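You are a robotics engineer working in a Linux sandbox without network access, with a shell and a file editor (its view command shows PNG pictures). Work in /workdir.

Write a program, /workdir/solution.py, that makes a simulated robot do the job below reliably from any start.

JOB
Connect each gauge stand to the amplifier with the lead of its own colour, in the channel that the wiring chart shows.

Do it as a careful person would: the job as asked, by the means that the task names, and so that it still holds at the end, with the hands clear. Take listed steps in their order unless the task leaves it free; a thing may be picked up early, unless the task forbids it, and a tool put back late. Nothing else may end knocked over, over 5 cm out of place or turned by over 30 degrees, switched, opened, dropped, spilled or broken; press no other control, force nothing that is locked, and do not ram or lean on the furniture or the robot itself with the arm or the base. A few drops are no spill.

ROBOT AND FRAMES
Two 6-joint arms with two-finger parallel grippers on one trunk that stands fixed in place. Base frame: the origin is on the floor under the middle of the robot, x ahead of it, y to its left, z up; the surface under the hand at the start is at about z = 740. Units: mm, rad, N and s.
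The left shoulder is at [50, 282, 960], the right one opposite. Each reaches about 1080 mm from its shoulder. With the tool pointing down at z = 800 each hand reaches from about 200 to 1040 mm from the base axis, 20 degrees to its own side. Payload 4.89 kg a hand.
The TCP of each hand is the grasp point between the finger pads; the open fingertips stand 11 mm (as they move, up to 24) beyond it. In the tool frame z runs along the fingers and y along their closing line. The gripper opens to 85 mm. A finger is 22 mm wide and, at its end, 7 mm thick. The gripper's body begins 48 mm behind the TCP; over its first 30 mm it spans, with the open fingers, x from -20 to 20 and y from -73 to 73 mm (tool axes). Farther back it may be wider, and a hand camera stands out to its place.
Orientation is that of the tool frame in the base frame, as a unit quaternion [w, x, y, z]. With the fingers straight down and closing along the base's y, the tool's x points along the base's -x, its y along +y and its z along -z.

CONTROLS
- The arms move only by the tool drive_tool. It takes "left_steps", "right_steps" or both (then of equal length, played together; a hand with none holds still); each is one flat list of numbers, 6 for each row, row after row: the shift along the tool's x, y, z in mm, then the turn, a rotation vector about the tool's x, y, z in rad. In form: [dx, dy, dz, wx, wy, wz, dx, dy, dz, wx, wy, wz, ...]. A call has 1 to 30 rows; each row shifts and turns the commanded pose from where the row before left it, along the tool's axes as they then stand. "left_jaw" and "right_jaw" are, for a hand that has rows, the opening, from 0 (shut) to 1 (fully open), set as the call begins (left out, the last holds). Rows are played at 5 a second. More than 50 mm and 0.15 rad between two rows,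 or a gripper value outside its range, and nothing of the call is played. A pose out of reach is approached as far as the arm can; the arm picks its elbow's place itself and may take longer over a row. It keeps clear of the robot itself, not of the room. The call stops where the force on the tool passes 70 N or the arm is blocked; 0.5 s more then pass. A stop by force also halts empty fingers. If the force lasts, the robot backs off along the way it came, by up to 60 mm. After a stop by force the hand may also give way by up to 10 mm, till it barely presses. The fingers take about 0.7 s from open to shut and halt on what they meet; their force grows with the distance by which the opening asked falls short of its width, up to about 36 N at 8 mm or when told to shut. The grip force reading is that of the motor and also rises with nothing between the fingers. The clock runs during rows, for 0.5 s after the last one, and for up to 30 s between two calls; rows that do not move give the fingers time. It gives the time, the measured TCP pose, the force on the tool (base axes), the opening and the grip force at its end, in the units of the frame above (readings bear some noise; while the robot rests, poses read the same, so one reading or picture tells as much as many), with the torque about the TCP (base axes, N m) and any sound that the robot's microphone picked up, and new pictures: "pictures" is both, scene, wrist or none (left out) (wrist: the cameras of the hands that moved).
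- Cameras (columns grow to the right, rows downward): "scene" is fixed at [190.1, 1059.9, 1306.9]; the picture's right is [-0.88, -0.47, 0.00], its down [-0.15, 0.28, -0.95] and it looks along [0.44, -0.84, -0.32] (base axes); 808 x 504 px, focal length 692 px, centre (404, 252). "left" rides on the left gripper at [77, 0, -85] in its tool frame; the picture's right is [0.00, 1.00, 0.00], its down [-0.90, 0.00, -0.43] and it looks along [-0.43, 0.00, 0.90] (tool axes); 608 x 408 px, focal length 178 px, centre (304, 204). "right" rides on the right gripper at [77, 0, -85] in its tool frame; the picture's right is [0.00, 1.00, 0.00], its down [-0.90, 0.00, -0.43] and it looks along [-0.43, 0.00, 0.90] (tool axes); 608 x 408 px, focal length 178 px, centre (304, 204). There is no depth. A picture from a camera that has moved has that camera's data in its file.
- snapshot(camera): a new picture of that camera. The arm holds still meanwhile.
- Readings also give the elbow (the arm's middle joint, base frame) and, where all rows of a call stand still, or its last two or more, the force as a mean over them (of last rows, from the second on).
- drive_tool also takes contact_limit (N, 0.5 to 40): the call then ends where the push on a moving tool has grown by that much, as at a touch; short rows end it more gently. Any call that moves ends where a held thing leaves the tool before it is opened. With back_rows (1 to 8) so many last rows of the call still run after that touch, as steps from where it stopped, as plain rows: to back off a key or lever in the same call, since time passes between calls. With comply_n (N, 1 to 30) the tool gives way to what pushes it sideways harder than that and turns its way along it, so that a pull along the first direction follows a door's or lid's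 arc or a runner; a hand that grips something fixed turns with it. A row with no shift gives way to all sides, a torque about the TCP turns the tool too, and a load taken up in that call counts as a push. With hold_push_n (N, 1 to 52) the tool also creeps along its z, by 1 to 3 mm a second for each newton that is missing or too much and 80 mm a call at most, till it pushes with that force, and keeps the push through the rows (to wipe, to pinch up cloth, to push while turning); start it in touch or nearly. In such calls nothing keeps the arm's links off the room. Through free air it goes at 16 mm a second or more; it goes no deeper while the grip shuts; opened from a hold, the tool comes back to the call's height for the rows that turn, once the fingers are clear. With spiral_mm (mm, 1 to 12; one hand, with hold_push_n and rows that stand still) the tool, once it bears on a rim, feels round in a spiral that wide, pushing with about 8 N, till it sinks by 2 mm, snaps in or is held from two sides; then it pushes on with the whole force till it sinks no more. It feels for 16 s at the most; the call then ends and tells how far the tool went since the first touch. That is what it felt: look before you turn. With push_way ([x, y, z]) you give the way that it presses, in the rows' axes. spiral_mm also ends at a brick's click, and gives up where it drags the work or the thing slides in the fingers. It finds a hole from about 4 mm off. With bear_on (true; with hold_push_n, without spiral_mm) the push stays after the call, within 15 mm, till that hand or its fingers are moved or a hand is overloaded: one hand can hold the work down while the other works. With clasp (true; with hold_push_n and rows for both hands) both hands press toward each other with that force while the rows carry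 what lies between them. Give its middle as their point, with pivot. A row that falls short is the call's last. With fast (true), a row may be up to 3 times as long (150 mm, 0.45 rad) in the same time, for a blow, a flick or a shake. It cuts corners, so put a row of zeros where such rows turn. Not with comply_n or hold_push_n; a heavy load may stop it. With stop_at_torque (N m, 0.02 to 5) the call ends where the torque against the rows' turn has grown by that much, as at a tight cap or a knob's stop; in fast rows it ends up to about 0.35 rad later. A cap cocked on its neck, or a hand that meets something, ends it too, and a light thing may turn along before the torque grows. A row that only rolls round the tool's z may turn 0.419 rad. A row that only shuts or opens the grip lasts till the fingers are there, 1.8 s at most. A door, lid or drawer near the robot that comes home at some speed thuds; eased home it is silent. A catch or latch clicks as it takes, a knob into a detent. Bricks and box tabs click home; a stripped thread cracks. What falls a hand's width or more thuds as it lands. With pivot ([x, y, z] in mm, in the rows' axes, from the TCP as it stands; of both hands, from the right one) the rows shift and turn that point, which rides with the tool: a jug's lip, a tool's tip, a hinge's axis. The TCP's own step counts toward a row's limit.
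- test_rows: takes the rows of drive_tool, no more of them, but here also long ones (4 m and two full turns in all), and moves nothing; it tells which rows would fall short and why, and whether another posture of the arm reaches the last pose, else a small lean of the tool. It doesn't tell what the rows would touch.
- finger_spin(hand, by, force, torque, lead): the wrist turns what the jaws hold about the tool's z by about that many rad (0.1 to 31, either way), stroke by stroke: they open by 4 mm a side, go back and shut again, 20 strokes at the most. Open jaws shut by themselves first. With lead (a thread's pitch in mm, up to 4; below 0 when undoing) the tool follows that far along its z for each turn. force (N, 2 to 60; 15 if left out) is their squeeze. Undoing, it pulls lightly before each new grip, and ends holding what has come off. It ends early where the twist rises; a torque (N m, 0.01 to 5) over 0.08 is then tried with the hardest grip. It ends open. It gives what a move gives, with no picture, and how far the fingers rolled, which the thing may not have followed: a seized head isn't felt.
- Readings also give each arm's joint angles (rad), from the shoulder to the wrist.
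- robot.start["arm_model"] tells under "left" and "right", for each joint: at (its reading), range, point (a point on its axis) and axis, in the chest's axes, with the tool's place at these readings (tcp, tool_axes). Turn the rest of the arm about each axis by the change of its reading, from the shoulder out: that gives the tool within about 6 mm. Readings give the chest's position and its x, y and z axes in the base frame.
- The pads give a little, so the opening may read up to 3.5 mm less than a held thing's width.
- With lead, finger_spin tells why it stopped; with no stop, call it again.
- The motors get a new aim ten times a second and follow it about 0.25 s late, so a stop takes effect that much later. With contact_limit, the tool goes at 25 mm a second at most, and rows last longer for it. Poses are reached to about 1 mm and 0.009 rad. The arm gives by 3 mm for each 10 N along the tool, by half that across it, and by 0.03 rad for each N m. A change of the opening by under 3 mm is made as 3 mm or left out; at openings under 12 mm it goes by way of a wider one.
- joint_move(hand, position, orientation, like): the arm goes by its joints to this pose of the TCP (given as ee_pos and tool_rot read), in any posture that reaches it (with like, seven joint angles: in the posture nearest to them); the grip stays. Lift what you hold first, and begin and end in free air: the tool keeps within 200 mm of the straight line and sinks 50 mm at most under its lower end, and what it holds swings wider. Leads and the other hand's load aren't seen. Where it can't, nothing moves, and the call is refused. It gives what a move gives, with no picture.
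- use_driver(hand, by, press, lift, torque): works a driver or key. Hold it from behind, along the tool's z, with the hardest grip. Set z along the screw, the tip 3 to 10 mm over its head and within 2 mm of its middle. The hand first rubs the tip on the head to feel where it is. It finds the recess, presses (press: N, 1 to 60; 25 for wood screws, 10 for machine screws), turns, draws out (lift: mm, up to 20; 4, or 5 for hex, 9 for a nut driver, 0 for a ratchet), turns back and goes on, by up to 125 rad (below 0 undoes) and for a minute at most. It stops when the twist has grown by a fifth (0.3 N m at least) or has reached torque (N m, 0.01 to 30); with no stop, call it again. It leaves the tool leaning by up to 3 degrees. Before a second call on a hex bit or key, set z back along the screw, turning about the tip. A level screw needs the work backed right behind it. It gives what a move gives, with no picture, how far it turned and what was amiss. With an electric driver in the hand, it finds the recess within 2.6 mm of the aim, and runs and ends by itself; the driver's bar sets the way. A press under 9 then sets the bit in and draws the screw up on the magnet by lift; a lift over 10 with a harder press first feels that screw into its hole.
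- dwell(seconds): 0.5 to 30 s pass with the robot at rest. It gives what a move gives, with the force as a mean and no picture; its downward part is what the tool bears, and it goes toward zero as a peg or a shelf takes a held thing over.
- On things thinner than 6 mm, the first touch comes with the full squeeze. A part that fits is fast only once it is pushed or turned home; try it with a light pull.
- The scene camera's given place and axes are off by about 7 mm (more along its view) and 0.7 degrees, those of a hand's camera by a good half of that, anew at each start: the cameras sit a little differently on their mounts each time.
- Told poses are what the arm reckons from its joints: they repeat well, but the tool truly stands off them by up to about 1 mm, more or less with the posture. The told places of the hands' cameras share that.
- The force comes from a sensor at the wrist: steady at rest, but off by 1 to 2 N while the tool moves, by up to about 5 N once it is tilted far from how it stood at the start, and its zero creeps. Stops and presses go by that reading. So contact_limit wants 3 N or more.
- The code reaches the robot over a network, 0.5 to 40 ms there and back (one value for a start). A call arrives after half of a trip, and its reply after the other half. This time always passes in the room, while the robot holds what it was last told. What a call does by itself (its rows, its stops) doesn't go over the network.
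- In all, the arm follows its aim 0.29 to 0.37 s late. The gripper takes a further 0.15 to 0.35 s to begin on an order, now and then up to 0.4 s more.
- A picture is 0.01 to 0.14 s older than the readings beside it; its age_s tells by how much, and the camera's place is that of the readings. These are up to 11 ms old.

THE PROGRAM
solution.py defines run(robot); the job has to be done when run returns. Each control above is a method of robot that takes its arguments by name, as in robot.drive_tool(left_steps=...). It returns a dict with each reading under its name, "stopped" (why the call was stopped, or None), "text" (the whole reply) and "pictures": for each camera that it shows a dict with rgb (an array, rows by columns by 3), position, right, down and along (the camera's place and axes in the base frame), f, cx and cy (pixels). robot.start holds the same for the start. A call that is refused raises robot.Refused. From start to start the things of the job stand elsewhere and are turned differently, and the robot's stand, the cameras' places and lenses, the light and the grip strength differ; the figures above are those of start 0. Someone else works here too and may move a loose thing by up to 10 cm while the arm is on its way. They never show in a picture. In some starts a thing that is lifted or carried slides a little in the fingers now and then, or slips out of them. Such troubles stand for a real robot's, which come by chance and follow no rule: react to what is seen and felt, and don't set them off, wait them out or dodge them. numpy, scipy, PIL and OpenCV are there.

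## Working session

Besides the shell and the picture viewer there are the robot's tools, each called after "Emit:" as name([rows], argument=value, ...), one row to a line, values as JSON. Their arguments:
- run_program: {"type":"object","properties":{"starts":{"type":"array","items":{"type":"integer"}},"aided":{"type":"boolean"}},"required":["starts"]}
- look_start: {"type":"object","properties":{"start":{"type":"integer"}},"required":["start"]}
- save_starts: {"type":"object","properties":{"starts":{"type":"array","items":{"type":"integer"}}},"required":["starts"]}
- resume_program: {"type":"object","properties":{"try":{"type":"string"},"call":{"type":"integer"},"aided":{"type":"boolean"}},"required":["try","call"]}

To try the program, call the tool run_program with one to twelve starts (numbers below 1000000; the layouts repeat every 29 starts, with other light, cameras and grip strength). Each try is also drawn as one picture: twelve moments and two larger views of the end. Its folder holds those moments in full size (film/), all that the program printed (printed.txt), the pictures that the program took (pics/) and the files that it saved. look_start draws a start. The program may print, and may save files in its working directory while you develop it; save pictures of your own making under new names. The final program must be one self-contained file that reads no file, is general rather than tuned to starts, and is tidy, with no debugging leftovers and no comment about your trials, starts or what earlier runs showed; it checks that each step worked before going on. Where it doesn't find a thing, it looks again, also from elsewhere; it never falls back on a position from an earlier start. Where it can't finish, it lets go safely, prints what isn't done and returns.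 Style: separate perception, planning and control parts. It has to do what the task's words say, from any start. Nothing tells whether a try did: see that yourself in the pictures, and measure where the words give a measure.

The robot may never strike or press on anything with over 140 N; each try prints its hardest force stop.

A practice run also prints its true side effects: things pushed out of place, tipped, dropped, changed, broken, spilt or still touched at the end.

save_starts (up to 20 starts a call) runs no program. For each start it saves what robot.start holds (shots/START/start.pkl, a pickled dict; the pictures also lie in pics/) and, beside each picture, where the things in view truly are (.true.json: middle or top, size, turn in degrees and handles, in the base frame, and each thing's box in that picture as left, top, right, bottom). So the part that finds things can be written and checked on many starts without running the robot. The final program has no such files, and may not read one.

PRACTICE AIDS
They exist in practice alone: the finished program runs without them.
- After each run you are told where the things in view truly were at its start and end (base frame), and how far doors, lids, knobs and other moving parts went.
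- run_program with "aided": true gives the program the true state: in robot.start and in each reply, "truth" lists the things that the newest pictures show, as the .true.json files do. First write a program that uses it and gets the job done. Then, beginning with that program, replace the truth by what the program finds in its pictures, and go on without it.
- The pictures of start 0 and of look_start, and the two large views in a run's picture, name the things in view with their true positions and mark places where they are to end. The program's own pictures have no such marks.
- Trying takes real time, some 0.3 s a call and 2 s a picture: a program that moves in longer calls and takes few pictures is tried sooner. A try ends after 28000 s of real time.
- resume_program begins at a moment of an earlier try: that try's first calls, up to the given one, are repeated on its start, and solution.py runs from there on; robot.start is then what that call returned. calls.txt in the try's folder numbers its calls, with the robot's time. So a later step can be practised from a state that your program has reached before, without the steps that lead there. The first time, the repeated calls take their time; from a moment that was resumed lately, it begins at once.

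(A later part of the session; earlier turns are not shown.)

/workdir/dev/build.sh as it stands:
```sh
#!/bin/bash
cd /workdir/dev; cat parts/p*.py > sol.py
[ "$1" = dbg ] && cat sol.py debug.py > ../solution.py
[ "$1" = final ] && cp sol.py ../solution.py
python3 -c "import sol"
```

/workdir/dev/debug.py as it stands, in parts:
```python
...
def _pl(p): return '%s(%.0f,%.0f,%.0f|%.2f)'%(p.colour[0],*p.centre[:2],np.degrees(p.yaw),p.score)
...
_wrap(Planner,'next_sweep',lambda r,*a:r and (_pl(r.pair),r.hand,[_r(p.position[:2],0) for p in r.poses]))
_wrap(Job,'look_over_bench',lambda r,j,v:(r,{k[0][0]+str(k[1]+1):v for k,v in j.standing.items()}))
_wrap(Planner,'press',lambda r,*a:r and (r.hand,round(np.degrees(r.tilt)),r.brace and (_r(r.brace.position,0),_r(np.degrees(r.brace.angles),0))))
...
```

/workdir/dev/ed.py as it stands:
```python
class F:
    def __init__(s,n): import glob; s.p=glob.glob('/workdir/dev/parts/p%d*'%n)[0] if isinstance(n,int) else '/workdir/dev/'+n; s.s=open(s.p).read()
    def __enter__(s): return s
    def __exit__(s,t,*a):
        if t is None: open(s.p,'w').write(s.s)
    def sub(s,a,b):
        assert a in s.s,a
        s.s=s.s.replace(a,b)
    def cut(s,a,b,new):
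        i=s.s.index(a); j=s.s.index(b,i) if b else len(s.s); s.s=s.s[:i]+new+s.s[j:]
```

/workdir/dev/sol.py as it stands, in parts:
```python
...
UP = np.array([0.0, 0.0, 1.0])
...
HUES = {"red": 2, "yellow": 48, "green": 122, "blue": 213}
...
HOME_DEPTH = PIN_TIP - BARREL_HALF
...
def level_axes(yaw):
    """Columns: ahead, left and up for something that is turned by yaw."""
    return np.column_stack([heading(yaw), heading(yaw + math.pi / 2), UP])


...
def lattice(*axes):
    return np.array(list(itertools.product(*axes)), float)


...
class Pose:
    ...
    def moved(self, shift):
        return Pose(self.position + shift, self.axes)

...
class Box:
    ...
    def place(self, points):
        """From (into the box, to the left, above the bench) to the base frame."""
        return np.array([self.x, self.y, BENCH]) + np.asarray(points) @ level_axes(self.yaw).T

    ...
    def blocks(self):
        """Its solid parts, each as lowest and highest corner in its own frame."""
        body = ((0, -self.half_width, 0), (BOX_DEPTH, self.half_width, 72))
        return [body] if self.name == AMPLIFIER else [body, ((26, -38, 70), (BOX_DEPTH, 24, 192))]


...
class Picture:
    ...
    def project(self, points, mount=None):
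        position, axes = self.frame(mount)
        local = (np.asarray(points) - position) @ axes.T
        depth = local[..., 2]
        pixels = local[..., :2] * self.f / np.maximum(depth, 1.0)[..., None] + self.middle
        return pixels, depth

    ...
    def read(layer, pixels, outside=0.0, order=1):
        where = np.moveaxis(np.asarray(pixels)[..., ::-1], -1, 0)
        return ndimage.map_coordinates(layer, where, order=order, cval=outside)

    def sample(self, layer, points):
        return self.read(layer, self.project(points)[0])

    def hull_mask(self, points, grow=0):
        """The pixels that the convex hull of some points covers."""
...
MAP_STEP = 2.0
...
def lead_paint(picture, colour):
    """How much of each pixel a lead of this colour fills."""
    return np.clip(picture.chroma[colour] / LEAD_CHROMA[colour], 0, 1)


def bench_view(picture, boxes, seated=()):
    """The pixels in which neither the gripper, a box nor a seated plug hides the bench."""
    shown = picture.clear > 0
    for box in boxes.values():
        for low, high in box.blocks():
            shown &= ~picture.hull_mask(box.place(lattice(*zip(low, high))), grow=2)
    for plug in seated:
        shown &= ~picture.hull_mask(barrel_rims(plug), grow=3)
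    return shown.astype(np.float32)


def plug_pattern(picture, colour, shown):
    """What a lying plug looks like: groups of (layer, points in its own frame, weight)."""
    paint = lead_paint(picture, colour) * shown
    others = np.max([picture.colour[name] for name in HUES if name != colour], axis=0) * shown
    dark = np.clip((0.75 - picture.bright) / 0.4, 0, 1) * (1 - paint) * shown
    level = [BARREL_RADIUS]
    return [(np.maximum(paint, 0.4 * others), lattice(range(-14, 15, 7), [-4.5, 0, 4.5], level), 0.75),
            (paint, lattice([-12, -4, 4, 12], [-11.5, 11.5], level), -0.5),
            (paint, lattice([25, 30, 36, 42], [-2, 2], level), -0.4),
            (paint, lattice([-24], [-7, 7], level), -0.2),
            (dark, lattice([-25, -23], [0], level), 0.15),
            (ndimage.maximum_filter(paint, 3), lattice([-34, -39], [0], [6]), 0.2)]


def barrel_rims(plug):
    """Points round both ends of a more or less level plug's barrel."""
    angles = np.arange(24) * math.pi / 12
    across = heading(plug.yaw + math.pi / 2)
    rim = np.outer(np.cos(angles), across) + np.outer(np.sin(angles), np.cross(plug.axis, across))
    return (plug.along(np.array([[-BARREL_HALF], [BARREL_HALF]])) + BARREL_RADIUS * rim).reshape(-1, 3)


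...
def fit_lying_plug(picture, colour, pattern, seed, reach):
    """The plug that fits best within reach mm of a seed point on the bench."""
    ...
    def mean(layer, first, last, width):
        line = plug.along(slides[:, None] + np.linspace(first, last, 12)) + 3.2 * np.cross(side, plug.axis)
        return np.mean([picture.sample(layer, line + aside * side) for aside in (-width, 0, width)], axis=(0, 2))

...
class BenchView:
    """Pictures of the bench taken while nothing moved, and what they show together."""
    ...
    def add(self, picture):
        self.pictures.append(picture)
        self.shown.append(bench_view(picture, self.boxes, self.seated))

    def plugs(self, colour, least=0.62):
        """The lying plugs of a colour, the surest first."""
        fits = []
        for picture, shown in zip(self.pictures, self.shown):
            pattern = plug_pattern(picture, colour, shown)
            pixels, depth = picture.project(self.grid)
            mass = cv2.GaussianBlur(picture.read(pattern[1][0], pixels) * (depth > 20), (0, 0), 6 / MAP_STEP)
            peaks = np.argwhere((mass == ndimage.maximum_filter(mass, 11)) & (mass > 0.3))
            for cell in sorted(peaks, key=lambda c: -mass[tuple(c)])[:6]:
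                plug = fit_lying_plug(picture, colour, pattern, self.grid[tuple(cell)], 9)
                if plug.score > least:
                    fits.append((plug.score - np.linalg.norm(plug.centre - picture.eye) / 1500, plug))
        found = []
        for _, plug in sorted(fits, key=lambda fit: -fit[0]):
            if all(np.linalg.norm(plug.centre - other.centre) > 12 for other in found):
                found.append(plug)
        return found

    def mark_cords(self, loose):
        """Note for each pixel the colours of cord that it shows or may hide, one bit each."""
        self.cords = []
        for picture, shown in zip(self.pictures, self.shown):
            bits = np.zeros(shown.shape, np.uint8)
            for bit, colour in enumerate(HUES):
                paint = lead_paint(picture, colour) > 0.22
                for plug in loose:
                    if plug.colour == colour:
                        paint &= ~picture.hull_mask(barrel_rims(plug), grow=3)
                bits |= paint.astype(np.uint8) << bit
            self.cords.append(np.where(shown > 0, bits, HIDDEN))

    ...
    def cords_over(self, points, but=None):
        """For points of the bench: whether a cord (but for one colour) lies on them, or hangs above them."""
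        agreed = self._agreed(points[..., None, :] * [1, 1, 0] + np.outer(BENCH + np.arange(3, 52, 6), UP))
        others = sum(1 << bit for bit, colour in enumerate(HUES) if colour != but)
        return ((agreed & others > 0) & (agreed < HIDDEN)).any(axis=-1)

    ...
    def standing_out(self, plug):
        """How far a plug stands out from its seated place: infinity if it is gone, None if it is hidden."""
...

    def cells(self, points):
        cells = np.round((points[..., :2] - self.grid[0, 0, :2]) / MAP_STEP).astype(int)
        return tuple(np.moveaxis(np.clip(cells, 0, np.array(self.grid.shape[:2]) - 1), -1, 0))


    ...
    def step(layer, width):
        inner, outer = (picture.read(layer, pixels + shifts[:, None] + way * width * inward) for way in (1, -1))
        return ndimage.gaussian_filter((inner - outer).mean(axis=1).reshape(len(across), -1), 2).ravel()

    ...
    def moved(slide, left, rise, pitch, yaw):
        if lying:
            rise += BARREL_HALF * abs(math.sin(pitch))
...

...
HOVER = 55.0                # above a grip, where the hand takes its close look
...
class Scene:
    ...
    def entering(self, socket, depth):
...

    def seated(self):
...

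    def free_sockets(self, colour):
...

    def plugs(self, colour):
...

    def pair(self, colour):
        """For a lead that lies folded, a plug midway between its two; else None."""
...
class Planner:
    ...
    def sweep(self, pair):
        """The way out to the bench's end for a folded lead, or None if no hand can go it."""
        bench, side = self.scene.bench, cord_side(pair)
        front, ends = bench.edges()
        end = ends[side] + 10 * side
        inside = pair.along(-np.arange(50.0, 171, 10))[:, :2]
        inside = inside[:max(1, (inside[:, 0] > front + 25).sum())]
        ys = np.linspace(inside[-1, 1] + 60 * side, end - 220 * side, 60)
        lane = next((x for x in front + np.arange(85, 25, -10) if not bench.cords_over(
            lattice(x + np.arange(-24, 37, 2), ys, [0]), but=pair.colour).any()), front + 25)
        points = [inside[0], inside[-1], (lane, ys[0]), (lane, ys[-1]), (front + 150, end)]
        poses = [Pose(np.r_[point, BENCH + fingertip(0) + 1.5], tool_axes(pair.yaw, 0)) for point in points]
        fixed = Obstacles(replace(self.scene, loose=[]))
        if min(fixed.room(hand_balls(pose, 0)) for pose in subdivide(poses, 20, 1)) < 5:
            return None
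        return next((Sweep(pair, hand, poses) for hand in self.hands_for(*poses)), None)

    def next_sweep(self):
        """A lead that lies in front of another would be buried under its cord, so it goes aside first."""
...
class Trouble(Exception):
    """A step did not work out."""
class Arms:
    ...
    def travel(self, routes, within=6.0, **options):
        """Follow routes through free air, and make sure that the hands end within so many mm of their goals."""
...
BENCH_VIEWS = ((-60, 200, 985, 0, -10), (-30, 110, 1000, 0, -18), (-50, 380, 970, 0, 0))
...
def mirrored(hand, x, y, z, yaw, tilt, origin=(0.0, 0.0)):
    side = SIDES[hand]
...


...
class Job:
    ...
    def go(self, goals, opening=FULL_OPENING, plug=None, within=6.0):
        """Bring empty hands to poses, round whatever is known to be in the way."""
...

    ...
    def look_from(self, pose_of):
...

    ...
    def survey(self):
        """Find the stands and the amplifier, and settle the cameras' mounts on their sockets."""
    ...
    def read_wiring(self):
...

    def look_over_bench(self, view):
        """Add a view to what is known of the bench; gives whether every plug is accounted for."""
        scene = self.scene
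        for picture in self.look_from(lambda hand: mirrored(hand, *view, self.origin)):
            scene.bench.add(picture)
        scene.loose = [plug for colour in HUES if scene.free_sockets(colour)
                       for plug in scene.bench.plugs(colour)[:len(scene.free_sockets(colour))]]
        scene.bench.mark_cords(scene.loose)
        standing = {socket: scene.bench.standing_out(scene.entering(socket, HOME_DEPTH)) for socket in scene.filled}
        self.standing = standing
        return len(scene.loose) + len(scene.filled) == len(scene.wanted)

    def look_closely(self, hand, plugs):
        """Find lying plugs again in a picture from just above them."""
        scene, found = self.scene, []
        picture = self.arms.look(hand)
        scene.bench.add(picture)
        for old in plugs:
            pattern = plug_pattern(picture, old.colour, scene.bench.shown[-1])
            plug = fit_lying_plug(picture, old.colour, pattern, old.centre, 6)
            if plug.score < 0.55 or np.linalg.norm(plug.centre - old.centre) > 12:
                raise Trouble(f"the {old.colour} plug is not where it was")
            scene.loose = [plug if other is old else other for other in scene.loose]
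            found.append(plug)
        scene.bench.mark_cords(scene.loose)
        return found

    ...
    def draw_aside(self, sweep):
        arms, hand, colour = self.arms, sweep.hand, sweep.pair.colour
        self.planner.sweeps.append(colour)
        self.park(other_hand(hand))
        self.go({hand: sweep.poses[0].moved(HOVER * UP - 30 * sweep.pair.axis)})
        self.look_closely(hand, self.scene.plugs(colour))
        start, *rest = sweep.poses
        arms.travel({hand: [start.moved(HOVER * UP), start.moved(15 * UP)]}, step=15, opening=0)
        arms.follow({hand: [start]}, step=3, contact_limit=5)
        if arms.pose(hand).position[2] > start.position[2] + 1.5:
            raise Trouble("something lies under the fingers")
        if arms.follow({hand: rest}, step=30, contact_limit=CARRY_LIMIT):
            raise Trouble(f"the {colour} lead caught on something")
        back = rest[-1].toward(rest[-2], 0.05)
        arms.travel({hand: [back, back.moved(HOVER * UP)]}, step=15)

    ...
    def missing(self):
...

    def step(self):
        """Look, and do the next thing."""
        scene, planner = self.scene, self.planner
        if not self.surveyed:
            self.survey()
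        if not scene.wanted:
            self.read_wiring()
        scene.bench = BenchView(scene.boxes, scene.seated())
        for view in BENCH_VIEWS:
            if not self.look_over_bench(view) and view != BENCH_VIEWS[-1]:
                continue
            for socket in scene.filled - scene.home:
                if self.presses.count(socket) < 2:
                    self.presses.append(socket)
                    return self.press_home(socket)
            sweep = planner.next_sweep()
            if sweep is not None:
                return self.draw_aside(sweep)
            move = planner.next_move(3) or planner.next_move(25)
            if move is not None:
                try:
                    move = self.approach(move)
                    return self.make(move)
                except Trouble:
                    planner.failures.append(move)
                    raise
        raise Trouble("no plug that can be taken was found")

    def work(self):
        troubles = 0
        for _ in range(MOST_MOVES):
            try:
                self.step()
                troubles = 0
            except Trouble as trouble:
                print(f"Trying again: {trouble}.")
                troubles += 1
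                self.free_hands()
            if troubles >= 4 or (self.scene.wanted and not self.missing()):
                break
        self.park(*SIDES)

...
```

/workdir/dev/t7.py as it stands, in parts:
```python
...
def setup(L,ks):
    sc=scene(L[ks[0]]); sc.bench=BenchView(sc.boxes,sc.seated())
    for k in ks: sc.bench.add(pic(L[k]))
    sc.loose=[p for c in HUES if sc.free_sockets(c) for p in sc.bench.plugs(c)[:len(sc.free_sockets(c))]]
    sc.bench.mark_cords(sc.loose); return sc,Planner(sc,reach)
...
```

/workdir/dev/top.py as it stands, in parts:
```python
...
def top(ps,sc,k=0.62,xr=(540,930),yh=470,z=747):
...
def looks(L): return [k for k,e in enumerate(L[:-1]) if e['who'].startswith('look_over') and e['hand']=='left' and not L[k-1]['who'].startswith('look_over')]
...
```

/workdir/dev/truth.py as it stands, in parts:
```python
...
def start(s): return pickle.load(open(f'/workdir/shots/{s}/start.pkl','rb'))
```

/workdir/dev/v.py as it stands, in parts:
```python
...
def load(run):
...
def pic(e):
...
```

View /workdir/dev/m0.png

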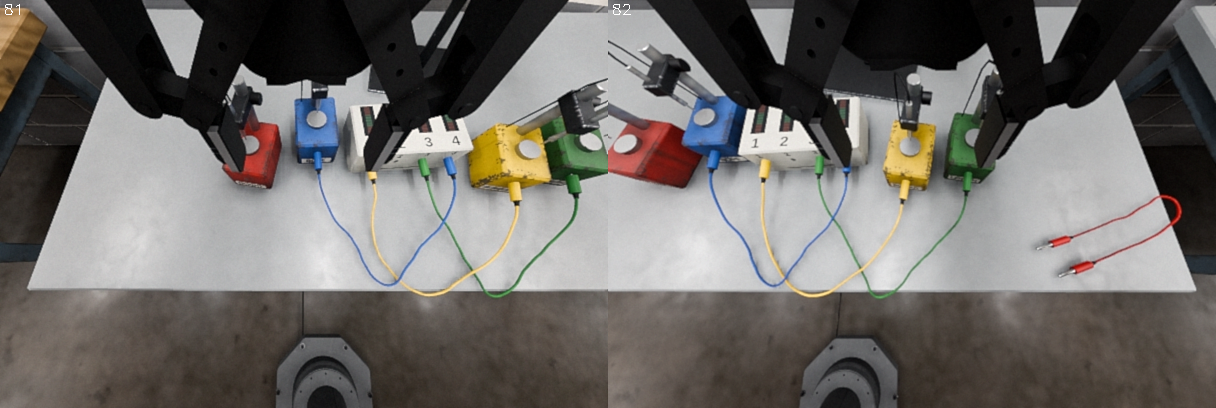

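```bash
cd /workdir/dev; python3 - <<'E'
from ed import F
with F(4) as f:
    f.cut("def bench_view(","def plug_pattern",'''def bench_view(picture, boxes):
    """The pixels in which neither the gripper nor a box hides the bench."""
    shown = picture.clear > 0
    for box in boxes.values():
        for low, high in box.blocks():
            shown &= ~picture.hull_mask(box.place(lattice(*zip(low, high))), grow=2)
    return shown.astype(np.float32)


def without_plugs(picture, mask, plugs, grow=3):
    for plug in plugs:
        mask = mask * ~picture.hull_mask(barrel_rims(plug), grow)
    return mask


''')
    f.sub("self.shown.append(bench_view(picture, self.boxes, self.seated))","self.shown.append(without_plugs(picture, bench_view(picture, self.boxes), self.seated))")
    f.cut("    def plugs(self, colour","    def mark_cords",'''    def plugs(self, colour, count, least):
        """Up to so many lying plugs of a colour; each is sought with the surer ones blanked out."""
        found = []
        for _ in range(count):
            fits = []
            for picture, shown in zip(self.pictures, self.shown):
                pattern = plug_pattern(picture, colour, without_plugs(picture, shown, found, grow=1))
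                pixels, depth = picture.project(self.grid)
                mass = cv2.GaussianBlur(picture.read(pattern[1][0], pixels) * (depth > 20), (0, 0), 6 / MAP_STEP)
                peaks = np.argwhere((mass == ndimage.maximum_filter(mass, 11)) & (mass > 0.3))
                for cell in sorted(peaks, key=lambda c: -mass[tuple(c)])[:5]:
                    plug = fit_lying_plug(picture, colour, pattern, self.grid[tuple(cell)], 9)
                    if plug.score > least and all(np.linalg.norm(plug.centre - own.centre) > 12 for own in found):
                        fits.append((plug.score - np.linalg.norm(plug.centre - picture.eye) / 1500, plug))
            found += [plug for _, plug in sorted(fits, key=lambda fit: -fit[0])[:1]]
        return found

''')
    f.cut("                paint = lead_paint(picture, colour) > 0.22","                bits |=",'''                paint = without_plugs(picture, lead_paint(picture, colour) > 0.22,
                                      [plug for plug in loose if plug.colour == colour])
''')
    f.sub("    def cells(self, points):",'''    def change_at(self, box, earlier):
        """The share of a box's top and rim that looks otherwise than in an earlier view from the same places."""
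        across = np.arange(-box.half_width - 12, box.half_width + 13, 3)
        points = box.place(lattice(range(0, 124, 3), across, [72]))
        changed = [np.abs(now.sample(now.pale, points) - then.sample(then.pale, points))[
            now.sample(now.clear, points) > 0.99] > 0.3 for now, then in zip(self.pictures, earlier.pictures[:2])]
        return np.concatenate([*changed, [False]]).mean()

    def cells(self, points):''')
with F(5) as f:
    f.sub('''        inside = inside[:max(1, (inside[:, 0] > front + 25).sum())]
''','''        inside = inside[:max(1, (inside[:, 0] > front + 25).sum())]
        fingers = lattice(range(-16, 17, 2), range(-10, 11, 2), [0]) @ level_axes(pair.yaw).T
        crossed = [bench.cords_over(np.r_[point, 0] + fingers, but=pair.colour).any() for point in inside]
        inside = inside[np.argmin(crossed):]
''')
with F(7) as f:
    f.sub('''        self.look_closely(hand, self.scene.plugs(colour))
        start, *rest = sweep.poses
''','''        self.look_closely(hand, self.scene.plugs(colour))
        self.planner.at_work, pair = hand, self.scene.pair(colour)
        sweep = pair and self.planner.sweep(pair)
        if sweep is None or sweep.hand != hand:
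            raise Trouble(f"no way aside for the {colour} lead")
        start, *rest = sweep.poses
''')
    f.sub("arms.travel({hand: [start.moved(HOVER * UP), start.moved(15 * UP)]}, step=15, opening=0)",
          "self.go({hand: start.moved(HOVER * UP)}, opening=0)\n        arms.travel({hand: [start.moved(15 * UP)]}, step=15)")
    f.cut("    def look_over_bench","    def look_closely",'''    def look_over_bench(self, view):
        """Add a view to what is known of the bench; gives whether every plug is accounted for."""
        scene, last = self.scene, view == BENCH_VIEWS[-1]
        for picture in self.look_from(lambda hand: mirrored(hand, *view, self.origin)):
            scene.bench.add(picture)
        gaps = {socket: scene.bench.standing_out(scene.entering(socket, HOME_DEPTH)) for socket in scene.filled}
        amiss = {socket for socket, gap in gaps.items() if gap is not None and gap > 6}
        if last:
            scene.home -= amiss
            scene.filled -= {socket for socket in amiss if gaps[socket] == np.inf}
        scene.loose = [plug for colour in HUES for plug in
                       scene.bench.plugs(colour, len(scene.free_sockets(colour)), 0.52 if last else 0.62)]
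        scene.bench.mark_cords(scene.loose)
        return last or (not amiss & scene.home and len(scene.loose) + len(scene.filled) == len(scene.wanted))

''')
    f.cut("    def step(self):","            for socket in scene.filled - scene.home",'''    def step(self):
        """Look, and do the next thing; gives True once the look shows that nothing is left to do."""
        scene, planner, earlier = self.scene, self.planner, self.scene.bench
        if not self.surveyed:
            self.survey()
            earlier = None
        if not scene.wanted:
            self.read_wiring()
        scene.bench = BenchView(scene.boxes, scene.seated())
        for view in BENCH_VIEWS:
            complete = self.look_over_bench(view)
            for box in scene.boxes.values():
                if earlier is not None and scene.bench.change_at(box, earlier) > 0.1:
                    self.surveyed = False
                    raise Trouble(f"the {box.name} box has been moved")
            if not complete:
                continue
            if not self.missing():
                return True
''')
    f.sub('''                self.step()
                troubles = 0''','''                if self.step():
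                    break
                troubles = 0''')
    f.sub("if troubles >= 4 or (self.scene.wanted and not self.missing()):","if troubles >= 4:")
with F('debug.py') as f:
    f.sub("(r,{k[0][0]+str(k[1]+1):v for k,v in j.standing.items()})","(r,{k[0][0]+str(k[1]+1):j.scene.bench.standing_out(j.scene.entering(k,HOME_DEPTH)) for k in j.scene.filled})")
with F('t7.py') as f:
    f.sub("if sc.free_sockets(c) for p in sc.bench.plugs(c)[:len(sc.free_sockets(c))]]","for p in sc.bench.plugs(c,len(sc.free_sockets(c)),.55)]")
E
./build.sh dbg; cat > t20.py <<'E'
from t7 import *
from t7 import _pl
import top
L=load('013_start8')
for ks in ([12,13],[19,20],[52,53],[66,67]):
    t=time.time(); sc,pl=setup(L,ks); print(ks,[_pl(p) for p in sc.plugs('blue')],'%.1f'%(time.time()-t))
    if ks[0]==19: w=pl.next_sweep(); print(w and [p.position.round() for p in w.poses])
def bv(L,k):
    sc=scene(L[k]); b=BenchView(sc.boxes,[]); b.add(pic(L[k])); b.add(pic(L[k+1])); return sc,b
for run in ('013_start0','013_start16','013_start8'):
    L=load(run); ks=top.looks(L); out=[]
    for k0,k in zip(ks,ks[1:]):
        (sc,b),(_,a)=bv(L,k),bv(L,k0); out.append(max(b.change_at(x,a) for x in sc.boxes.values()))
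    print(run,np.round(out,3))
    for sh in ([10,0,0],[0,10,0],[30,0,0]):
        for p in a.pictures: p.told_position=p.told_position+sh
        print('  ',sh,[round(b.change_at(x,a),2) for x in sc.boxes.values()])
        for p in a.pictures: p.told_position=p.told_position-sh
E
python3 t20.py
```

```text
[12, 13] ['b(742,74,-59|0.88)', 'b(707,52,-56|0.56)'] 1.9
[19, 20] ['b(742,74,-58|0.88)'] 2.2
None
[52, 53] ['b(673,26,-73|0.75)', 'b(654,25,-66|0.90)'] 0.9
[66, 67] ['b(673,26,-71|0.78)', 'b(653,24,-63|0.92)'] 0.9
013_start0 [0.009 0.003 0.02  0.003 0.011 0.    0.043 0.019 0.015]
   [10, 0, 0] [np.float64(0.21), np.float64(0.18), np.float64(0.17), np.float64(0.17), np.float64(0.17)]
   [0, 10, 0] [np.float64(0.29), np.float64(0.15), np.float64(0.16), np.float64(0.22), np.float64(0.17)]
   [30, 0, 0] [np.float64(0.54), np.float64(0.4), np.float64(0.42), np.float64(0.43), np.float64(0.38)]
013_start16 [0.009 0.029 0.01  0.014 0.017 0.02  0.011 0.007 0.03 ]
   [10, 0, 0] [np.float64(0.21), np.float64(0.17), np.float64(0.19), np.float64(0.17), np.float64(0.15)]
   [0, 10, 0] [np.float64(0.32), np.float64(0.15), np.float64(0.21), np.float64(0.25), np.float64(0.16)]
   [30, 0, 0] [np.float64(0.46), np.float64(0.37), np.float64(0.41), np.float64(0.35), np.float64(0.41)]
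013_start8 [0.01  0.008 0.007 0.001 0.003 0.013 0.022 0.    0.033 0.019 0.006 0.012
 0.002 0.003]
   [10, 0, 0] [np.float64(0.15), np.float64(0.19), np.float64(0.18), np.float64(0.15), np.float64(0.11)]
   [0, 10, 0] [np.float64(0.29), np.float64(0.13), np.float64(0.16), np.float64(0.19), np.float64(0.19)]
   [30, 0, 0] [np.float64(0.45), np.float64(0.47), np.float64(0.39), np.float64(0.4), np.float64(0.35)]
```

Emit:
run_program(starts=[14,21,23,25,26,1,3,7,6,9,10,12], aided=true)

```text
start 14: the program ran to its end; ended at 872 s after 422 calls; force stops 0; side effects: none; picture: runs/014_start14/film.png
truly, at the start (base frame, mm): red lead middle [586.0, -274.0, 741.0]; red plug middle [610.0, -120.0, 747.0], turned -18.0 degrees; red plug middle [650.0, -133.0, 747.0], turned -18.0 degrees; blue lead middle [729.0, 192.0, 743.0]; blue plug middle [699.0, 39.0, 747.0], turned 2.0 degrees; blue plug middle [741.0, 36.0, 747.0], turned 174.0 degrees; yellow lead middle [646.0, 225.0, 743.0]; yellow plug middle [606.0, 75.0, 747.0], turned 166.0 degrees; yellow plug middle [648.0, 70.0, 747.0], turned -3.0 degrees; green lead middle [722.0, -296.0, 743.0]; green plug middle [701.0, -142.0, 747.0], turned 6.0 degrees; green plug middle [743.0, -142.0, 747.0], turned 177.0 degrees; gauge stand middle [827.0, 135.0, 834.0], turned -99.0 degrees; gauge stand middle [852.0, -250.0, 834.0], turned -107.0 degrees
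truly, at the end (base frame, mm): red lead middle [701.0, 114.0, 770.0]; red plug middle [772.0, -24.0, 785.0], turned -80.0 degrees; red plug middle [881.0, 241.0, 785.0], turned -74.0 degrees; blue lead middle [684.0, 26.0, 762.0]; blue plug middle [784.0, -123.0, 785.0], turned -83.0 degrees; blue plug middle [764.0, 145.0, 785.0], turned 84.0 degrees; yellow lead middle [657.0, -103.0, 763.0]; yellow plug middle [766.0, 26.0, 785.0], turned 169.0 degrees; yellow plug middle [791.0, -231.0, 785.0], turned 81.0 degrees; green lead middle [650.0, -226.0, 768.0]; green plug middle [778.0, -73.0, 785.0], turned -83.0 degrees; green plug middle [778.0, -367.0, 785.0], turned 70.0 degrees; gauge stand middle [842.0, -368.0, 834.0], turned -90.0 degrees
Trying again: the red box has been moved.
Trying again: the red lead caught on something.
All four stands are connected.

start 21: the program ran to its end; ended at 760 s after 347 calls; force stops 0; side effects: none; picture: runs/014_start21/film.png
truly, at the start (base frame, mm): red lead middle [755.0, -221.0, 743.0]; red plug middle [718.0, -69.0, 747.0], turned 12.0 degrees; red plug middle [760.0, -65.0, 747.0], turned 12.0 degrees; blue lead middle [844.0, 248.0, 743.0]; blue plug middle [808.0, 97.0, 747.0], turned 0.0 degrees; blue plug middle [850.0, 93.0, 747.0], turned 172.0 degrees; yellow lead middle [785.0, 363.0, 743.0]; yellow plug middle [713.0, 225.0, 747.0], turned 153.0 degrees; yellow plug middle [753.0, 210.0, 747.0], turned -16.0 degrees; green lead middle [841.0, -202.0, 743.0]; green plug middle [803.0, -55.0, 747.0], turned 17.0 degrees; green plug middle [844.0, -44.0, 747.0], turned -167.0 degrees
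truly, at the end (base frame, mm): red lead middle [762.0, 199.0, 763.0]; red plug middle [873.0, 75.0, 785.0], turned -89.0 degrees; red plug middle [890.0, 337.0, 785.0], turned 104.0 degrees; blue lead middle [782.0, 128.0, 769.0]; blue plug middle [872.0, -25.0, 785.0], turned -90.0 degrees; blue plug middle [881.0, 234.0, 785.0], turned 81.0 degrees; yellow lead middle [782.0, -24.0, 763.0]; yellow plug middle [872.0, 125.0, 785.0], turned 117.0 degrees; yellow plug middle [918.0, -146.0, 785.0], turned 108.0 degrees; green lead middle [793.0, -130.0, 768.0]; green plug middle [872.0, 25.0, 785.0], turned -92.0 degrees; green plug middle [871.0, -259.0, 785.0], turned 80.0 degrees
All four stands are connected.

start 23: the program ran to its end; ended at 701 s after 332 calls; force stops 0; side effects: none; picture: runs/014_start23/film.png
truly, at the start (base frame, mm): red lead middle [702.0, -167.0, 743.0]; red plug middle [673.0, -14.0, 747.0], turned 9.0 degrees; red plug middle [715.0, -12.0, 747.0], turned 9.0 degrees; blue lead middle [786.0, 269.0, 743.0]; blue plug middle [749.0, 119.0, 747.0], turned -8.0 degrees; blue plug middle [790.0, 112.0, 747.0], turned 169.0 degrees; yellow lead middle [718.0, 370.0, 743.0]; yellow plug middle [685.0, 218.0, 747.0], turned 169.0 degrees; yellow plug middle [727.0, 214.0, 747.0], turned -1.0 degrees; green lead middle [772.0, -146.0, 743.0]; green plug middle [751.0, 8.0, 747.0], turned 6.0 degrees; green plug middle [793.0, 8.0, 747.0], turned 177.0 degrees; gauge stand middle [879.0, -78.0, 834.0], turned -100.0 degrees; gauge stand middle [873.0, 410.0, 834.0], turned -81.0 degrees; gauge stand middle [886.0, 268.0, 834.0], turned -98.0 degrees
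truly, at the end (base frame, mm): red lead middle [699.0, 252.0, 763.0]; red plug middle [816.0, 120.0, 785.0], turned -59.0 degrees; red plug middle [810.0, 400.0, 785.0], turned 94.0 degrees; blue lead middle [706.0, 152.0, 762.0]; blue plug middle [823.0, 276.0, 785.0], turned 97.0 degrees; blue plug middle [820.0, 20.0, 785.0], turned -89.0 degrees; yellow lead middle [690.0, 56.0, 761.0]; yellow plug middle [814.0, 170.0, 785.0], turned -105.0 degrees; yellow plug middle [816.0, -67.0, 785.0], turned 90.0 degrees; green lead middle [746.0, -68.0, 759.0]; green plug middle [818.0, 70.0, 785.0], turned 24.0 degrees; green plug middle [926.0, -177.0, 785.0], turned 62.0 degrees; gauge stand middle [873.0, 410.0, 834.0], turned -81.0 degrees
All four stands are connected.

start 25: the program ran to its end; ended at 866 s after 418 calls; force stops 0; side effects: none; picture: runs/014_start25/film.png
truly, at the start (base frame, mm): red lead middle [706.0, -181.0, 743.0]; red plug middle [657.0, -34.0, 747.0], turned 16.0 degrees; red plug middle [698.0, -26.0, 747.0], turned 17.0 degrees; blue lead middle [794.0, 331.0, 743.0]; blue plug middle [774.0, 182.0, 747.0], turned -7.0 degrees; blue plug middle [815.0, 175.0, 747.0], turned 169.0 degrees; yellow lead middle [679.0, 296.0, 743.0]; yellow plug middle [680.0, 141.0, 747.0], turned -179.0 degrees; yellow plug middle [721.0, 147.0, 747.0], turned 12.0 degrees; green lead middle [791.0, -117.0, 743.0]; green plug middle [755.0, 28.0, 747.0], turned 22.0 degrees; green plug middle [795.0, 41.0, 747.0], turned -164.0 degrees; gauge stand middle [908.0, 400.0, 834.0], turned -79.0 degrees; gauge stand middle [882.0, 280.0, 834.0], turned -77.0 degrees; gauge stand middle [875.0, -201.0, 834.0], turned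 -111.0 degrees
truly, at the end (base frame, mm): red lead middle [722.0, 251.0, 764.0]; red plug middle [836.0, 123.0, 785.0], turned -85.0 degrees; red plug middle [846.0, 389.0, 785.0], turned 98.0 degrees; blue lead middle [694.0, 117.0, 758.0]; blue plug middle [838.0, 23.0, 785.0], turned 98.0 degrees; blue plug middle [819.0, 266.0, 785.0], turned 105.0 degrees; yellow lead middle [719.0, 43.0, 765.0]; yellow plug middle [835.0, 172.0, 785.0], turned 92.0 degrees; yellow plug middle [842.0, -78.0, 785.0], turned 98.0 degrees; green lead middle [726.0, -57.0, 773.0]; green plug middle [837.0, 73.0, 785.0], turned -91.0 degrees; green plug middle [815.0, -178.0, 785.0], turned 69.0 degrees
All four stands are connected.

start 26: the program ran to its end; ended at 514 s after 255 calls; force stops 0; side effects: none; picture: runs/014_start26/film.png
truly, at the start (base frame, mm): red lead middle [673.0, -268.0, 743.0]; red plug middle [622.0, -121.0, 747.0], turned -169.0 degrees; red plug middle [663.0, -112.0, 747.0], turned -169.0 degrees; blue lead middle [701.0, 197.0, 743.0]; blue plug middle [696.0, 41.0, 747.0], turned 12.0 degrees; blue plug middle [737.0, 45.0, 747.0], turned -176.0 degrees; yellow lead middle [623.0, 149.0, 743.0]; yellow plug middle [595.0, -4.0, 747.0], turned 171.0 degrees; yellow plug middle [637.0, -6.0, 747.0], turned 1.0 degrees; green lead middle [726.0, -382.0, 751.0]; green plug middle [710.0, -266.0, 747.0], turned -165.0 degrees; green plug middle [750.0, -253.0, 747.0], turned -164.0 degrees; gauge stand middle [844.0, -285.0, 834.0], turned -88.0 degrees; gauge stand middle [853.0, -412.0, 834.0], turned -96.0 degrees; gauge stand middle [860.0, 77.0, 834.0], turned -105.0 degrees; gauge stand middle [874.0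, 223.0, 834.0], turned -73.0 degrees
truly, at the end (base frame, mm): red lead middle [616.0, 141.0, 684.0]; red plug middle [570.0, 123.0, 451.0], turned -75.0 degrees; red plug middle [813.0, 204.0, 785.0], turned -74.0 degrees; blue lead middle [672.0, -36.0, 760.0]; blue plug middle [808.0, -178.0, 785.0], turned 120.0 degrees; blue plug middle [798.0, 94.0, 785.0], turned 98.0 degrees; green lead middle [671.0, -501.0, 750.0]; green plug middle [687.0, -386.0, 747.0], turned 9.0 degrees; green plug middle [741.0, -377.0, 747.0], turned 162.0 degrees; gauge stand middle [853.0, -412.0, 834.0], turned -96.0 degrees; gauge stand middle [844.0, -285.0, 834.0], turned -88.0 degrees
Trying again: the red plug is not where it was.
Trying again: the red plug is not where it was.
Trying again: the red plug is not where it was.
Trying again: the red plug is not where it was.
Not done: the red lead is not in channel 2.
Not done: the yellow lead is not in the yellow stand.
Not done: the yellow lead is not in channel 1.
Not done: the green lead is not in the green stand.
Not done: the green lead is not in channel 3.

start 1: the program ran to its end; ended at 797 s after 362 calls; force stops 0; side effects: none; picture: runs/014_start1/film.png
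truly, at the start (base frame, mm): red lead middle [586.0, -271.0, 742.0]; red plug middle [605.0, -116.0, 747.0], turned -15.0 degrees; red plug middle [645.0, -127.0, 747.0], turned -15.0 degrees; blue lead middle [768.0, 269.0, 743.0]; blue plug middle [755.0, 114.0, 747.0], turned 9.0 degrees; blue plug middle [797.0, 116.0, 747.0], turned -179.0 degrees; yellow lead middle [579.0, 125.0, 736.0]; yellow plug middle [634.0, -20.0, 747.0], turned -148.0 degrees; yellow plug middle [670.0, 1.0, 747.0], turned -149.0 degrees; green lead middle [791.0, -370.0, 743.0]; green plug middle [742.0, -223.0, 747.0], turned 17.0 degrees; green plug middle [784.0, -215.0, 747.0], turned -172.0 degrees; gauge stand middle [880.0, 268.0, 834.0], turned -88.0 degrees; gauge stand middle [879.0, -230.0, 834.0], turned -104.0 degrees; gauge stand middle [905.0, 143.0, 834.0], turned -85.0 degrees; gauge stand middle [913.0, -367.0, 834.0], turned -99.0 degrees
truly, at the end (base frame, mm): red lead middle [685.0, 125.0, 763.0]; red plug middle [773.0, -25.0, 785.0], turned 79.0 degrees; red plug middle [816.0, 266.0, 785.0], turned 90.0 degrees; blue lead middle [674.0, 20.0, 761.0]; blue plug middle [772.0, -125.0, 785.0], turned -92.0 degrees; blue plug middle [842.0, 138.0, 785.0], turned -87.0 degrees; yellow lead middle [657.0, -100.0, 760.0]; yellow plug middle [818.0, -215.0, 785.0], turned 84.0 degrees; yellow plug middle [772.0, 25.0, 785.0], turned 91.0 degrees; green lead middle [683.0, -226.0, 759.0]; green plug middle [773.0, -75.0, 785.0], turned -30.0 degrees; green plug middle [850.0, -357.0, 785.0], turned 67.0 degrees
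All four stands are connected.

start 3: the program ran to its end; ended at 782 s after 376 calls; force stops 0; side effects: none; picture: runs/014_start3/film.png
truly, at the start (base frame, mm): red lead middle [636.0, -227.0, 740.0]; red plug middle [663.0, -74.0, 747.0], turned -19.0 degrees; red plug middle [703.0, -87.0, 747.0], turned -19.0 degrees; blue lead middle [785.0, 186.0, 743.0]; blue plug middle [774.0, 30.0, 747.0], turned 10.0 degrees; blue plug middle [815.0, 33.0, 747.0], turned -178.0 degrees; yellow lead middle [664.0, 246.0, 743.0]; yellow plug middle [667.0, 90.0, 747.0], turned -178.0 degrees; yellow plug middle [708.0, 97.0, 747.0], turned 13.0 degrees; green lead middle [799.0, -271.0, 743.0]; green plug middle [774.0, -121.0, 747.0], turned 12.0 degrees; green plug middle [816.0, -114.0, 747.0], turned -172.0 degrees; gauge stand middle [887.0, -364.0, 834.0], turned -124.0 degrees; gauge stand middle [898.0, -227.0, 834.0], turned -99.0 degrees
truly, at the end (base frame, mm): red lead middle [752.0, 113.0, 771.0]; red plug middle [863.0, 257.0, 785.0], turned -70.0 degrees; red plug middle [867.0, -13.0, 785.0], turned -78.0 degrees; blue lead middle [717.0, -4.0, 761.0]; blue plug middle [860.0, -113.0, 785.0], turned -106.0 degrees; blue plug middle [856.0, 125.0, 785.0], turned -84.0 degrees; yellow lead middle [734.0, -74.0, 765.0]; yellow plug middle [870.0, 37.0, 785.0], turned 94.0 degrees; yellow plug middle [836.0, -216.0, 785.0], turned 82.0 degrees; green lead middle [724.0, -170.0, 771.0]; green plug middle [864.0, -63.0, 785.0], turned -95.0 degrees; green plug middle [834.0, -328.0, 785.0], turned -123.0 degrees
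All four stands are connected.

start 7: the program ran to its end; ended at 755 s after 365 calls; force stops 0; side effects: none; picture: runs/014_start7/film.png
truly, at the start (base frame, mm): red lead middle [679.0, -354.0, 743.0]; red plug middle [665.0, -198.0, 747.0], turned 175.0 degrees; red plug middle [702.0, -201.0, 747.0], turned 25.0 degrees; blue lead middle [764.0, 74.0, 743.0]; blue plug middle [744.0, -80.0, 747.0], turned 6.0 degrees; blue plug middle [786.0, -80.0, 747.0], turned 178.0 degrees; yellow lead middle [665.0, 156.0, 743.0]; yellow plug middle [665.0, 1.0, 747.0], turned -179.0 degrees; yellow plug middle [707.0, 6.0, 747.0], turned 12.0 degrees; green lead middle [762.0, -332.0, 743.0]; green plug middle [767.0, -178.0, 747.0], turned -4.0 degrees; green plug middle [808.0, -181.0, 747.0], turned 160.0 degrees; gauge stand middle [926.0, -402.0, 834.0], turned -92.0 degrees; gauge stand middle [917.0, 198.0, 834.0], turned -93.0 degrees; gauge stand middle [925.0, -289.0, 834.0], turned -98.0 degrees
truly, at the end (base frame, mm): red lead middle [735.0, 60.0, 762.0]; red plug middle [832.0, -83.0, 785.0], turned -60.0 degrees; red plug middle [853.0, 201.0, 785.0], turned 81.0 degrees; blue lead middle [715.0, -58.0, 760.0]; blue plug middle [836.0, -183.0, 785.0], turned -96.0 degrees; blue plug middle [869.0, 60.0, 785.0], turned -87.0 degrees; yellow lead middle [723.0, -161.0, 764.0]; yellow plug middle [830.0, -34.0, 785.0], turned 99.0 degrees; yellow plug middle [861.0, -281.0, 785.0], turned 94.0 degrees; green lead middle [714.0, -272.0, 759.0]; green plug middle [834.0, -134.0, 785.0], turned -83.0 degrees; green plug middle [863.0, -399.0, 785.0], turned -88.0 degrees
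All four stands are connected.

start 6: the program ran to its end; ended at 783 s after 358 calls; force stops 0; side effects: none; picture: runs/014_start6/film.png
truly, at the start (base frame, mm): red lead middle [675.0, -320.0, 743.0]; red plug middle [671.0, -165.0, 747.0], turned -1.0 degrees; red plug middle [713.0, -169.0, 747.0], turned 0.0 degrees; blue lead middle [841.0, 135.0, 743.0]; blue plug middle [775.0, 2.0, 747.0], turned -30.0 degrees; blue plug middle [810.0, -20.0, 747.0], turned 146.0 degrees; yellow lead middle [705.0, 96.0, 743.0]; yellow plug middle [654.0, -51.0, 747.0], turned 162.0 degrees; yellow plug middle [695.0, -60.0, 747.0], turned -7.0 degrees; green lead middle [845.0, -283.0, 743.0]; green plug middle [791.0, -146.0, 747.0], turned 33.0 degrees; green plug middle [828.0, -126.0, 747.0], turned -153.0 degrees; gauge stand middle [925.0, -285.0, 834.0], turned -93.0 degrees
truly, at the end (base frame, mm): red lead middle [757.0, 66.0, 766.0]; red plug middle [874.0, -74.0, 785.0], turned 82.0 degrees; red plug middle [873.0, 212.0, 785.0], turned -82.0 degrees; blue lead middle [722.0, -58.0, 760.0]; blue plug middle [862.0, -173.0, 785.0], turned -105.0 degrees; blue plug middle [858.0, 71.0, 785.0], turned -96.0 degrees; yellow lead middle [754.0, -142.0, 767.0]; yellow plug middle [879.0, -24.0, 785.0], turned 115.0 degrees; yellow plug middle [862.0, -281.0, 785.0], turned 88.0 degrees; green lead middle [753.0, -250.0, 774.0]; green plug middle [868.0, -123.0, 785.0], turned -98.0 degrees; green plug middle [877.0, -389.0, 785.0], turned 81.0 degrees
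Trying again: the red plug has slid in the fingers.
All four stands are connected.

start 9: the program ran to its end; ended at 838 s after 444 calls; force stops 0; side effects: gauge lead yellow a on the floor; gauge lead yellow b on the floor; picture: runs/014_start9/film.png
truly, at the start (base frame, mm): red lead middle [647.0, -166.0, 743.0]; red plug middle [650.0, -10.0, 747.0], turned -7.0 degrees; red plug middle [692.0, -16.0, 747.0], turned -3.0 degrees; blue lead middle [779.0, 229.0, 743.0]; blue plug middle [750.0, 79.0, 747.0], turned -7.0 degrees; blue plug middle [791.0, 72.0, 747.0], turned 170.0 degrees; yellow lead middle [627.0, 340.0, 734.0]; yellow plug middle [657.0, 189.0, 747.0], turned -159.0 degrees; yellow plug middle [696.0, 203.0, 747.0], turned -160.0 degrees; green lead middle [781.0, -237.0, 743.0]; green plug middle [749.0, -88.0, 747.0], turned 14.0 degrees; green plug middle [791.0, -80.0, 747.0], turned -170.0 degrees; gauge stand middle [877.0, 351.0, 834.0], turned -97.0 degrees; gauge stand middle [881.0, -260.0, 834.0], turned -86.0 degrees; gauge stand middle [885.0, 238.0, 834.0], turned -78.0 degrees; gauge stand middle [889.0, -146.0, 834.0], turned -98.0 degrees
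truly, at the end (base frame, mm): red lead middle [721.0, 213.0, 766.0]; red plug middle [846.0, 77.0, 785.0], turned 89.0 degrees; red plug middle [815.0, 359.0, 785.0], turned 83.0 degrees; blue lead middle [699.0, 108.0, 768.0]; blue plug middle [848.0, -23.0, 785.0], turned -88.0 degrees; blue plug middle [822.0, 224.0, 785.0], turned -80.0 degrees; yellow lead middle [613.0, 904.0, 6.0]; green lead middle [713.0, -111.0, 773.0]; green plug middle [847.0, 27.0, 785.0], turned -89.0 degrees; green plug middle [818.0, -264.0, 785.0], turned 87.0 degrees; gauge stand middle [877.0, 351.0, 834.0], turned -97.0 degrees
Trying again: something lies under the fingers.
Trying again: no plug that can be taken was found.
Trying again: no plug that can be taken was found.
Trying again: no plug that can be taken was found.
Trying again: no plug that can be taken was found.
Not done: the yellow lead is not in the yellow stand.
Not done: the yellow lead is not in channel 1.

start 10: the program ran to its end; ended at 702 s after 378 calls; force stops 0; side effects: gauge lead red a on the floor; gauge lead red b on the floor; picture: runs/014_start10/film.png
truly, at the start (base frame, mm): red lead middle [570.0, -343.0, 731.0]; red plug middle [604.0, -193.0, 747.0], turned -23.0 degrees; red plug middle [643.0, -209.0, 747.0], turned -23.0 degrees; blue lead middle [734.0, 115.0, 743.0]; blue plug middle [703.0, -34.0, 747.0], turned -9.0 degrees; blue plug middle [743.0, -42.0, 747.0], turned 168.0 degrees; yellow lead middle [642.0, 138.0, 743.0]; yellow plug middle [607.0, -13.0, 747.0], turned 168.0 degrees; yellow plug middle [649.0, -18.0, 747.0], turned -1.0 degrees; green lead middle [725.0, -390.0, 743.0]; green plug middle [713.0, -235.0, 747.0], turned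 3.0 degrees; green plug middle [755.0, -238.0, 747.0], turned 174.0 degrees; gauge stand middle [830.0, 61.0, 834.0], turned -91.0 degrees; gauge stand middle [835.0, 210.0, 834.0], turned -86.0 degrees; gauge stand middle [852.0, -275.0, 834.0], turned -93.0 degrees
truly, at the end (base frame, mm): red lead middle [493.0, -878.0, 3.0]; blue lead middle [634.0, -66.0, 758.0]; blue plug middle [779.0, -179.0, 785.0], turned -172.0 degrees; blue plug middle [767.0, 61.0, 785.0], turned -97.0 degrees; yellow lead middle [665.0, -149.0, 767.0]; yellow plug middle [782.0, -29.0, 785.0], turned 103.0 degrees; yellow plug middle [788.0, -272.0, 785.0], turned 87.0 degrees; green lead middle [704.0, -274.0, 760.0]; green plug middle [779.0, -129.0, 785.0], turned -84.0 degrees; green plug middle [888.0, -372.0, 785.0], turned 84.0 degrees
Trying again: no plug that can be taken was found.
Trying again: no plug that can be taken was found.
Trying again: no plug that can be taken was found.
Trying again: no plug that can be taken was found.
Not done: the red lead is not in the red stand.
Not done: the red lead is not in channel 2.

start 12: the program ran to its end; ended at 710 s after 387 calls; force stops 0; side effects: gauge lead red a on the floor; gauge lead red b on the floor; picture: runs/014_start12/film.png
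truly, at the start (base frame, mm): red lead middle [742.0, -208.0, 746.0]; red plug middle [665.0, -75.0, 747.0], turned 25.0 degrees; red plug middle [704.0, -59.0, 747.0], turned 26.0 degrees; blue lead middle [790.0, 237.0, 743.0]; blue plug middle [760.0, 85.0, 747.0], turned -2.0 degrees; blue plug middle [801.0, 81.0, 747.0], turned 173.0 degrees; yellow lead middle [721.0, 258.0, 743.0]; yellow plug middle [681.0, 107.0, 747.0], turned 166.0 degrees; yellow plug middle [722.0, 102.0, 747.0], turned -3.0 degrees; green lead middle [740.0, -352.0, 743.0]; green plug middle [769.0, -200.0, 747.0], turned -14.0 degrees; green plug middle [809.0, -213.0, 747.0], turned 159.0 degrees; gauge stand middle [910.0, -378.0, 834.0], turned -100.0 degrees; gauge stand middle [879.0, 266.0, 834.0], turned -92.0 degrees; gauge stand middle [932.0, -247.0, 834.0], turned -98.0 degrees; gauge stand middle [933.0, 123.0, 834.0], turned -104.0 degrees
truly, at the end (base frame, mm): red lead middle [745.0, -931.0, 4.0]; red plug middle [827.0, -794.0, 7.0], turned -42.0 degrees; blue lead middle [716.0, 27.0, 760.0]; blue plug middle [822.0, -125.0, 785.0], turned -92.0 degrees; blue plug middle [872.0, 138.0, 785.0], turned -116.0 degrees; yellow lead middle [730.0, -111.0, 771.0]; yellow plug middle [822.0, 25.0, 785.0], turned 121.0 degrees; yellow plug middle [868.0, -238.0, 785.0], turned 81.0 degrees; green lead middle [705.0, -220.0, 759.0]; green plug middle [823.0, -75.0, 785.0], turned -87.0 degrees; green plug middle [847.0, -367.0, 785.0], turned 19.0 degrees
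Trying again: no plug that can be taken was found.
Trying again: no plug that can be taken was found.
Trying again: no plug that can be taken was found.
Trying again: no plug that can be taken was found.
Not done: the red lead is not in the red stand.
Not done: the red lead is not in channel 2.
```

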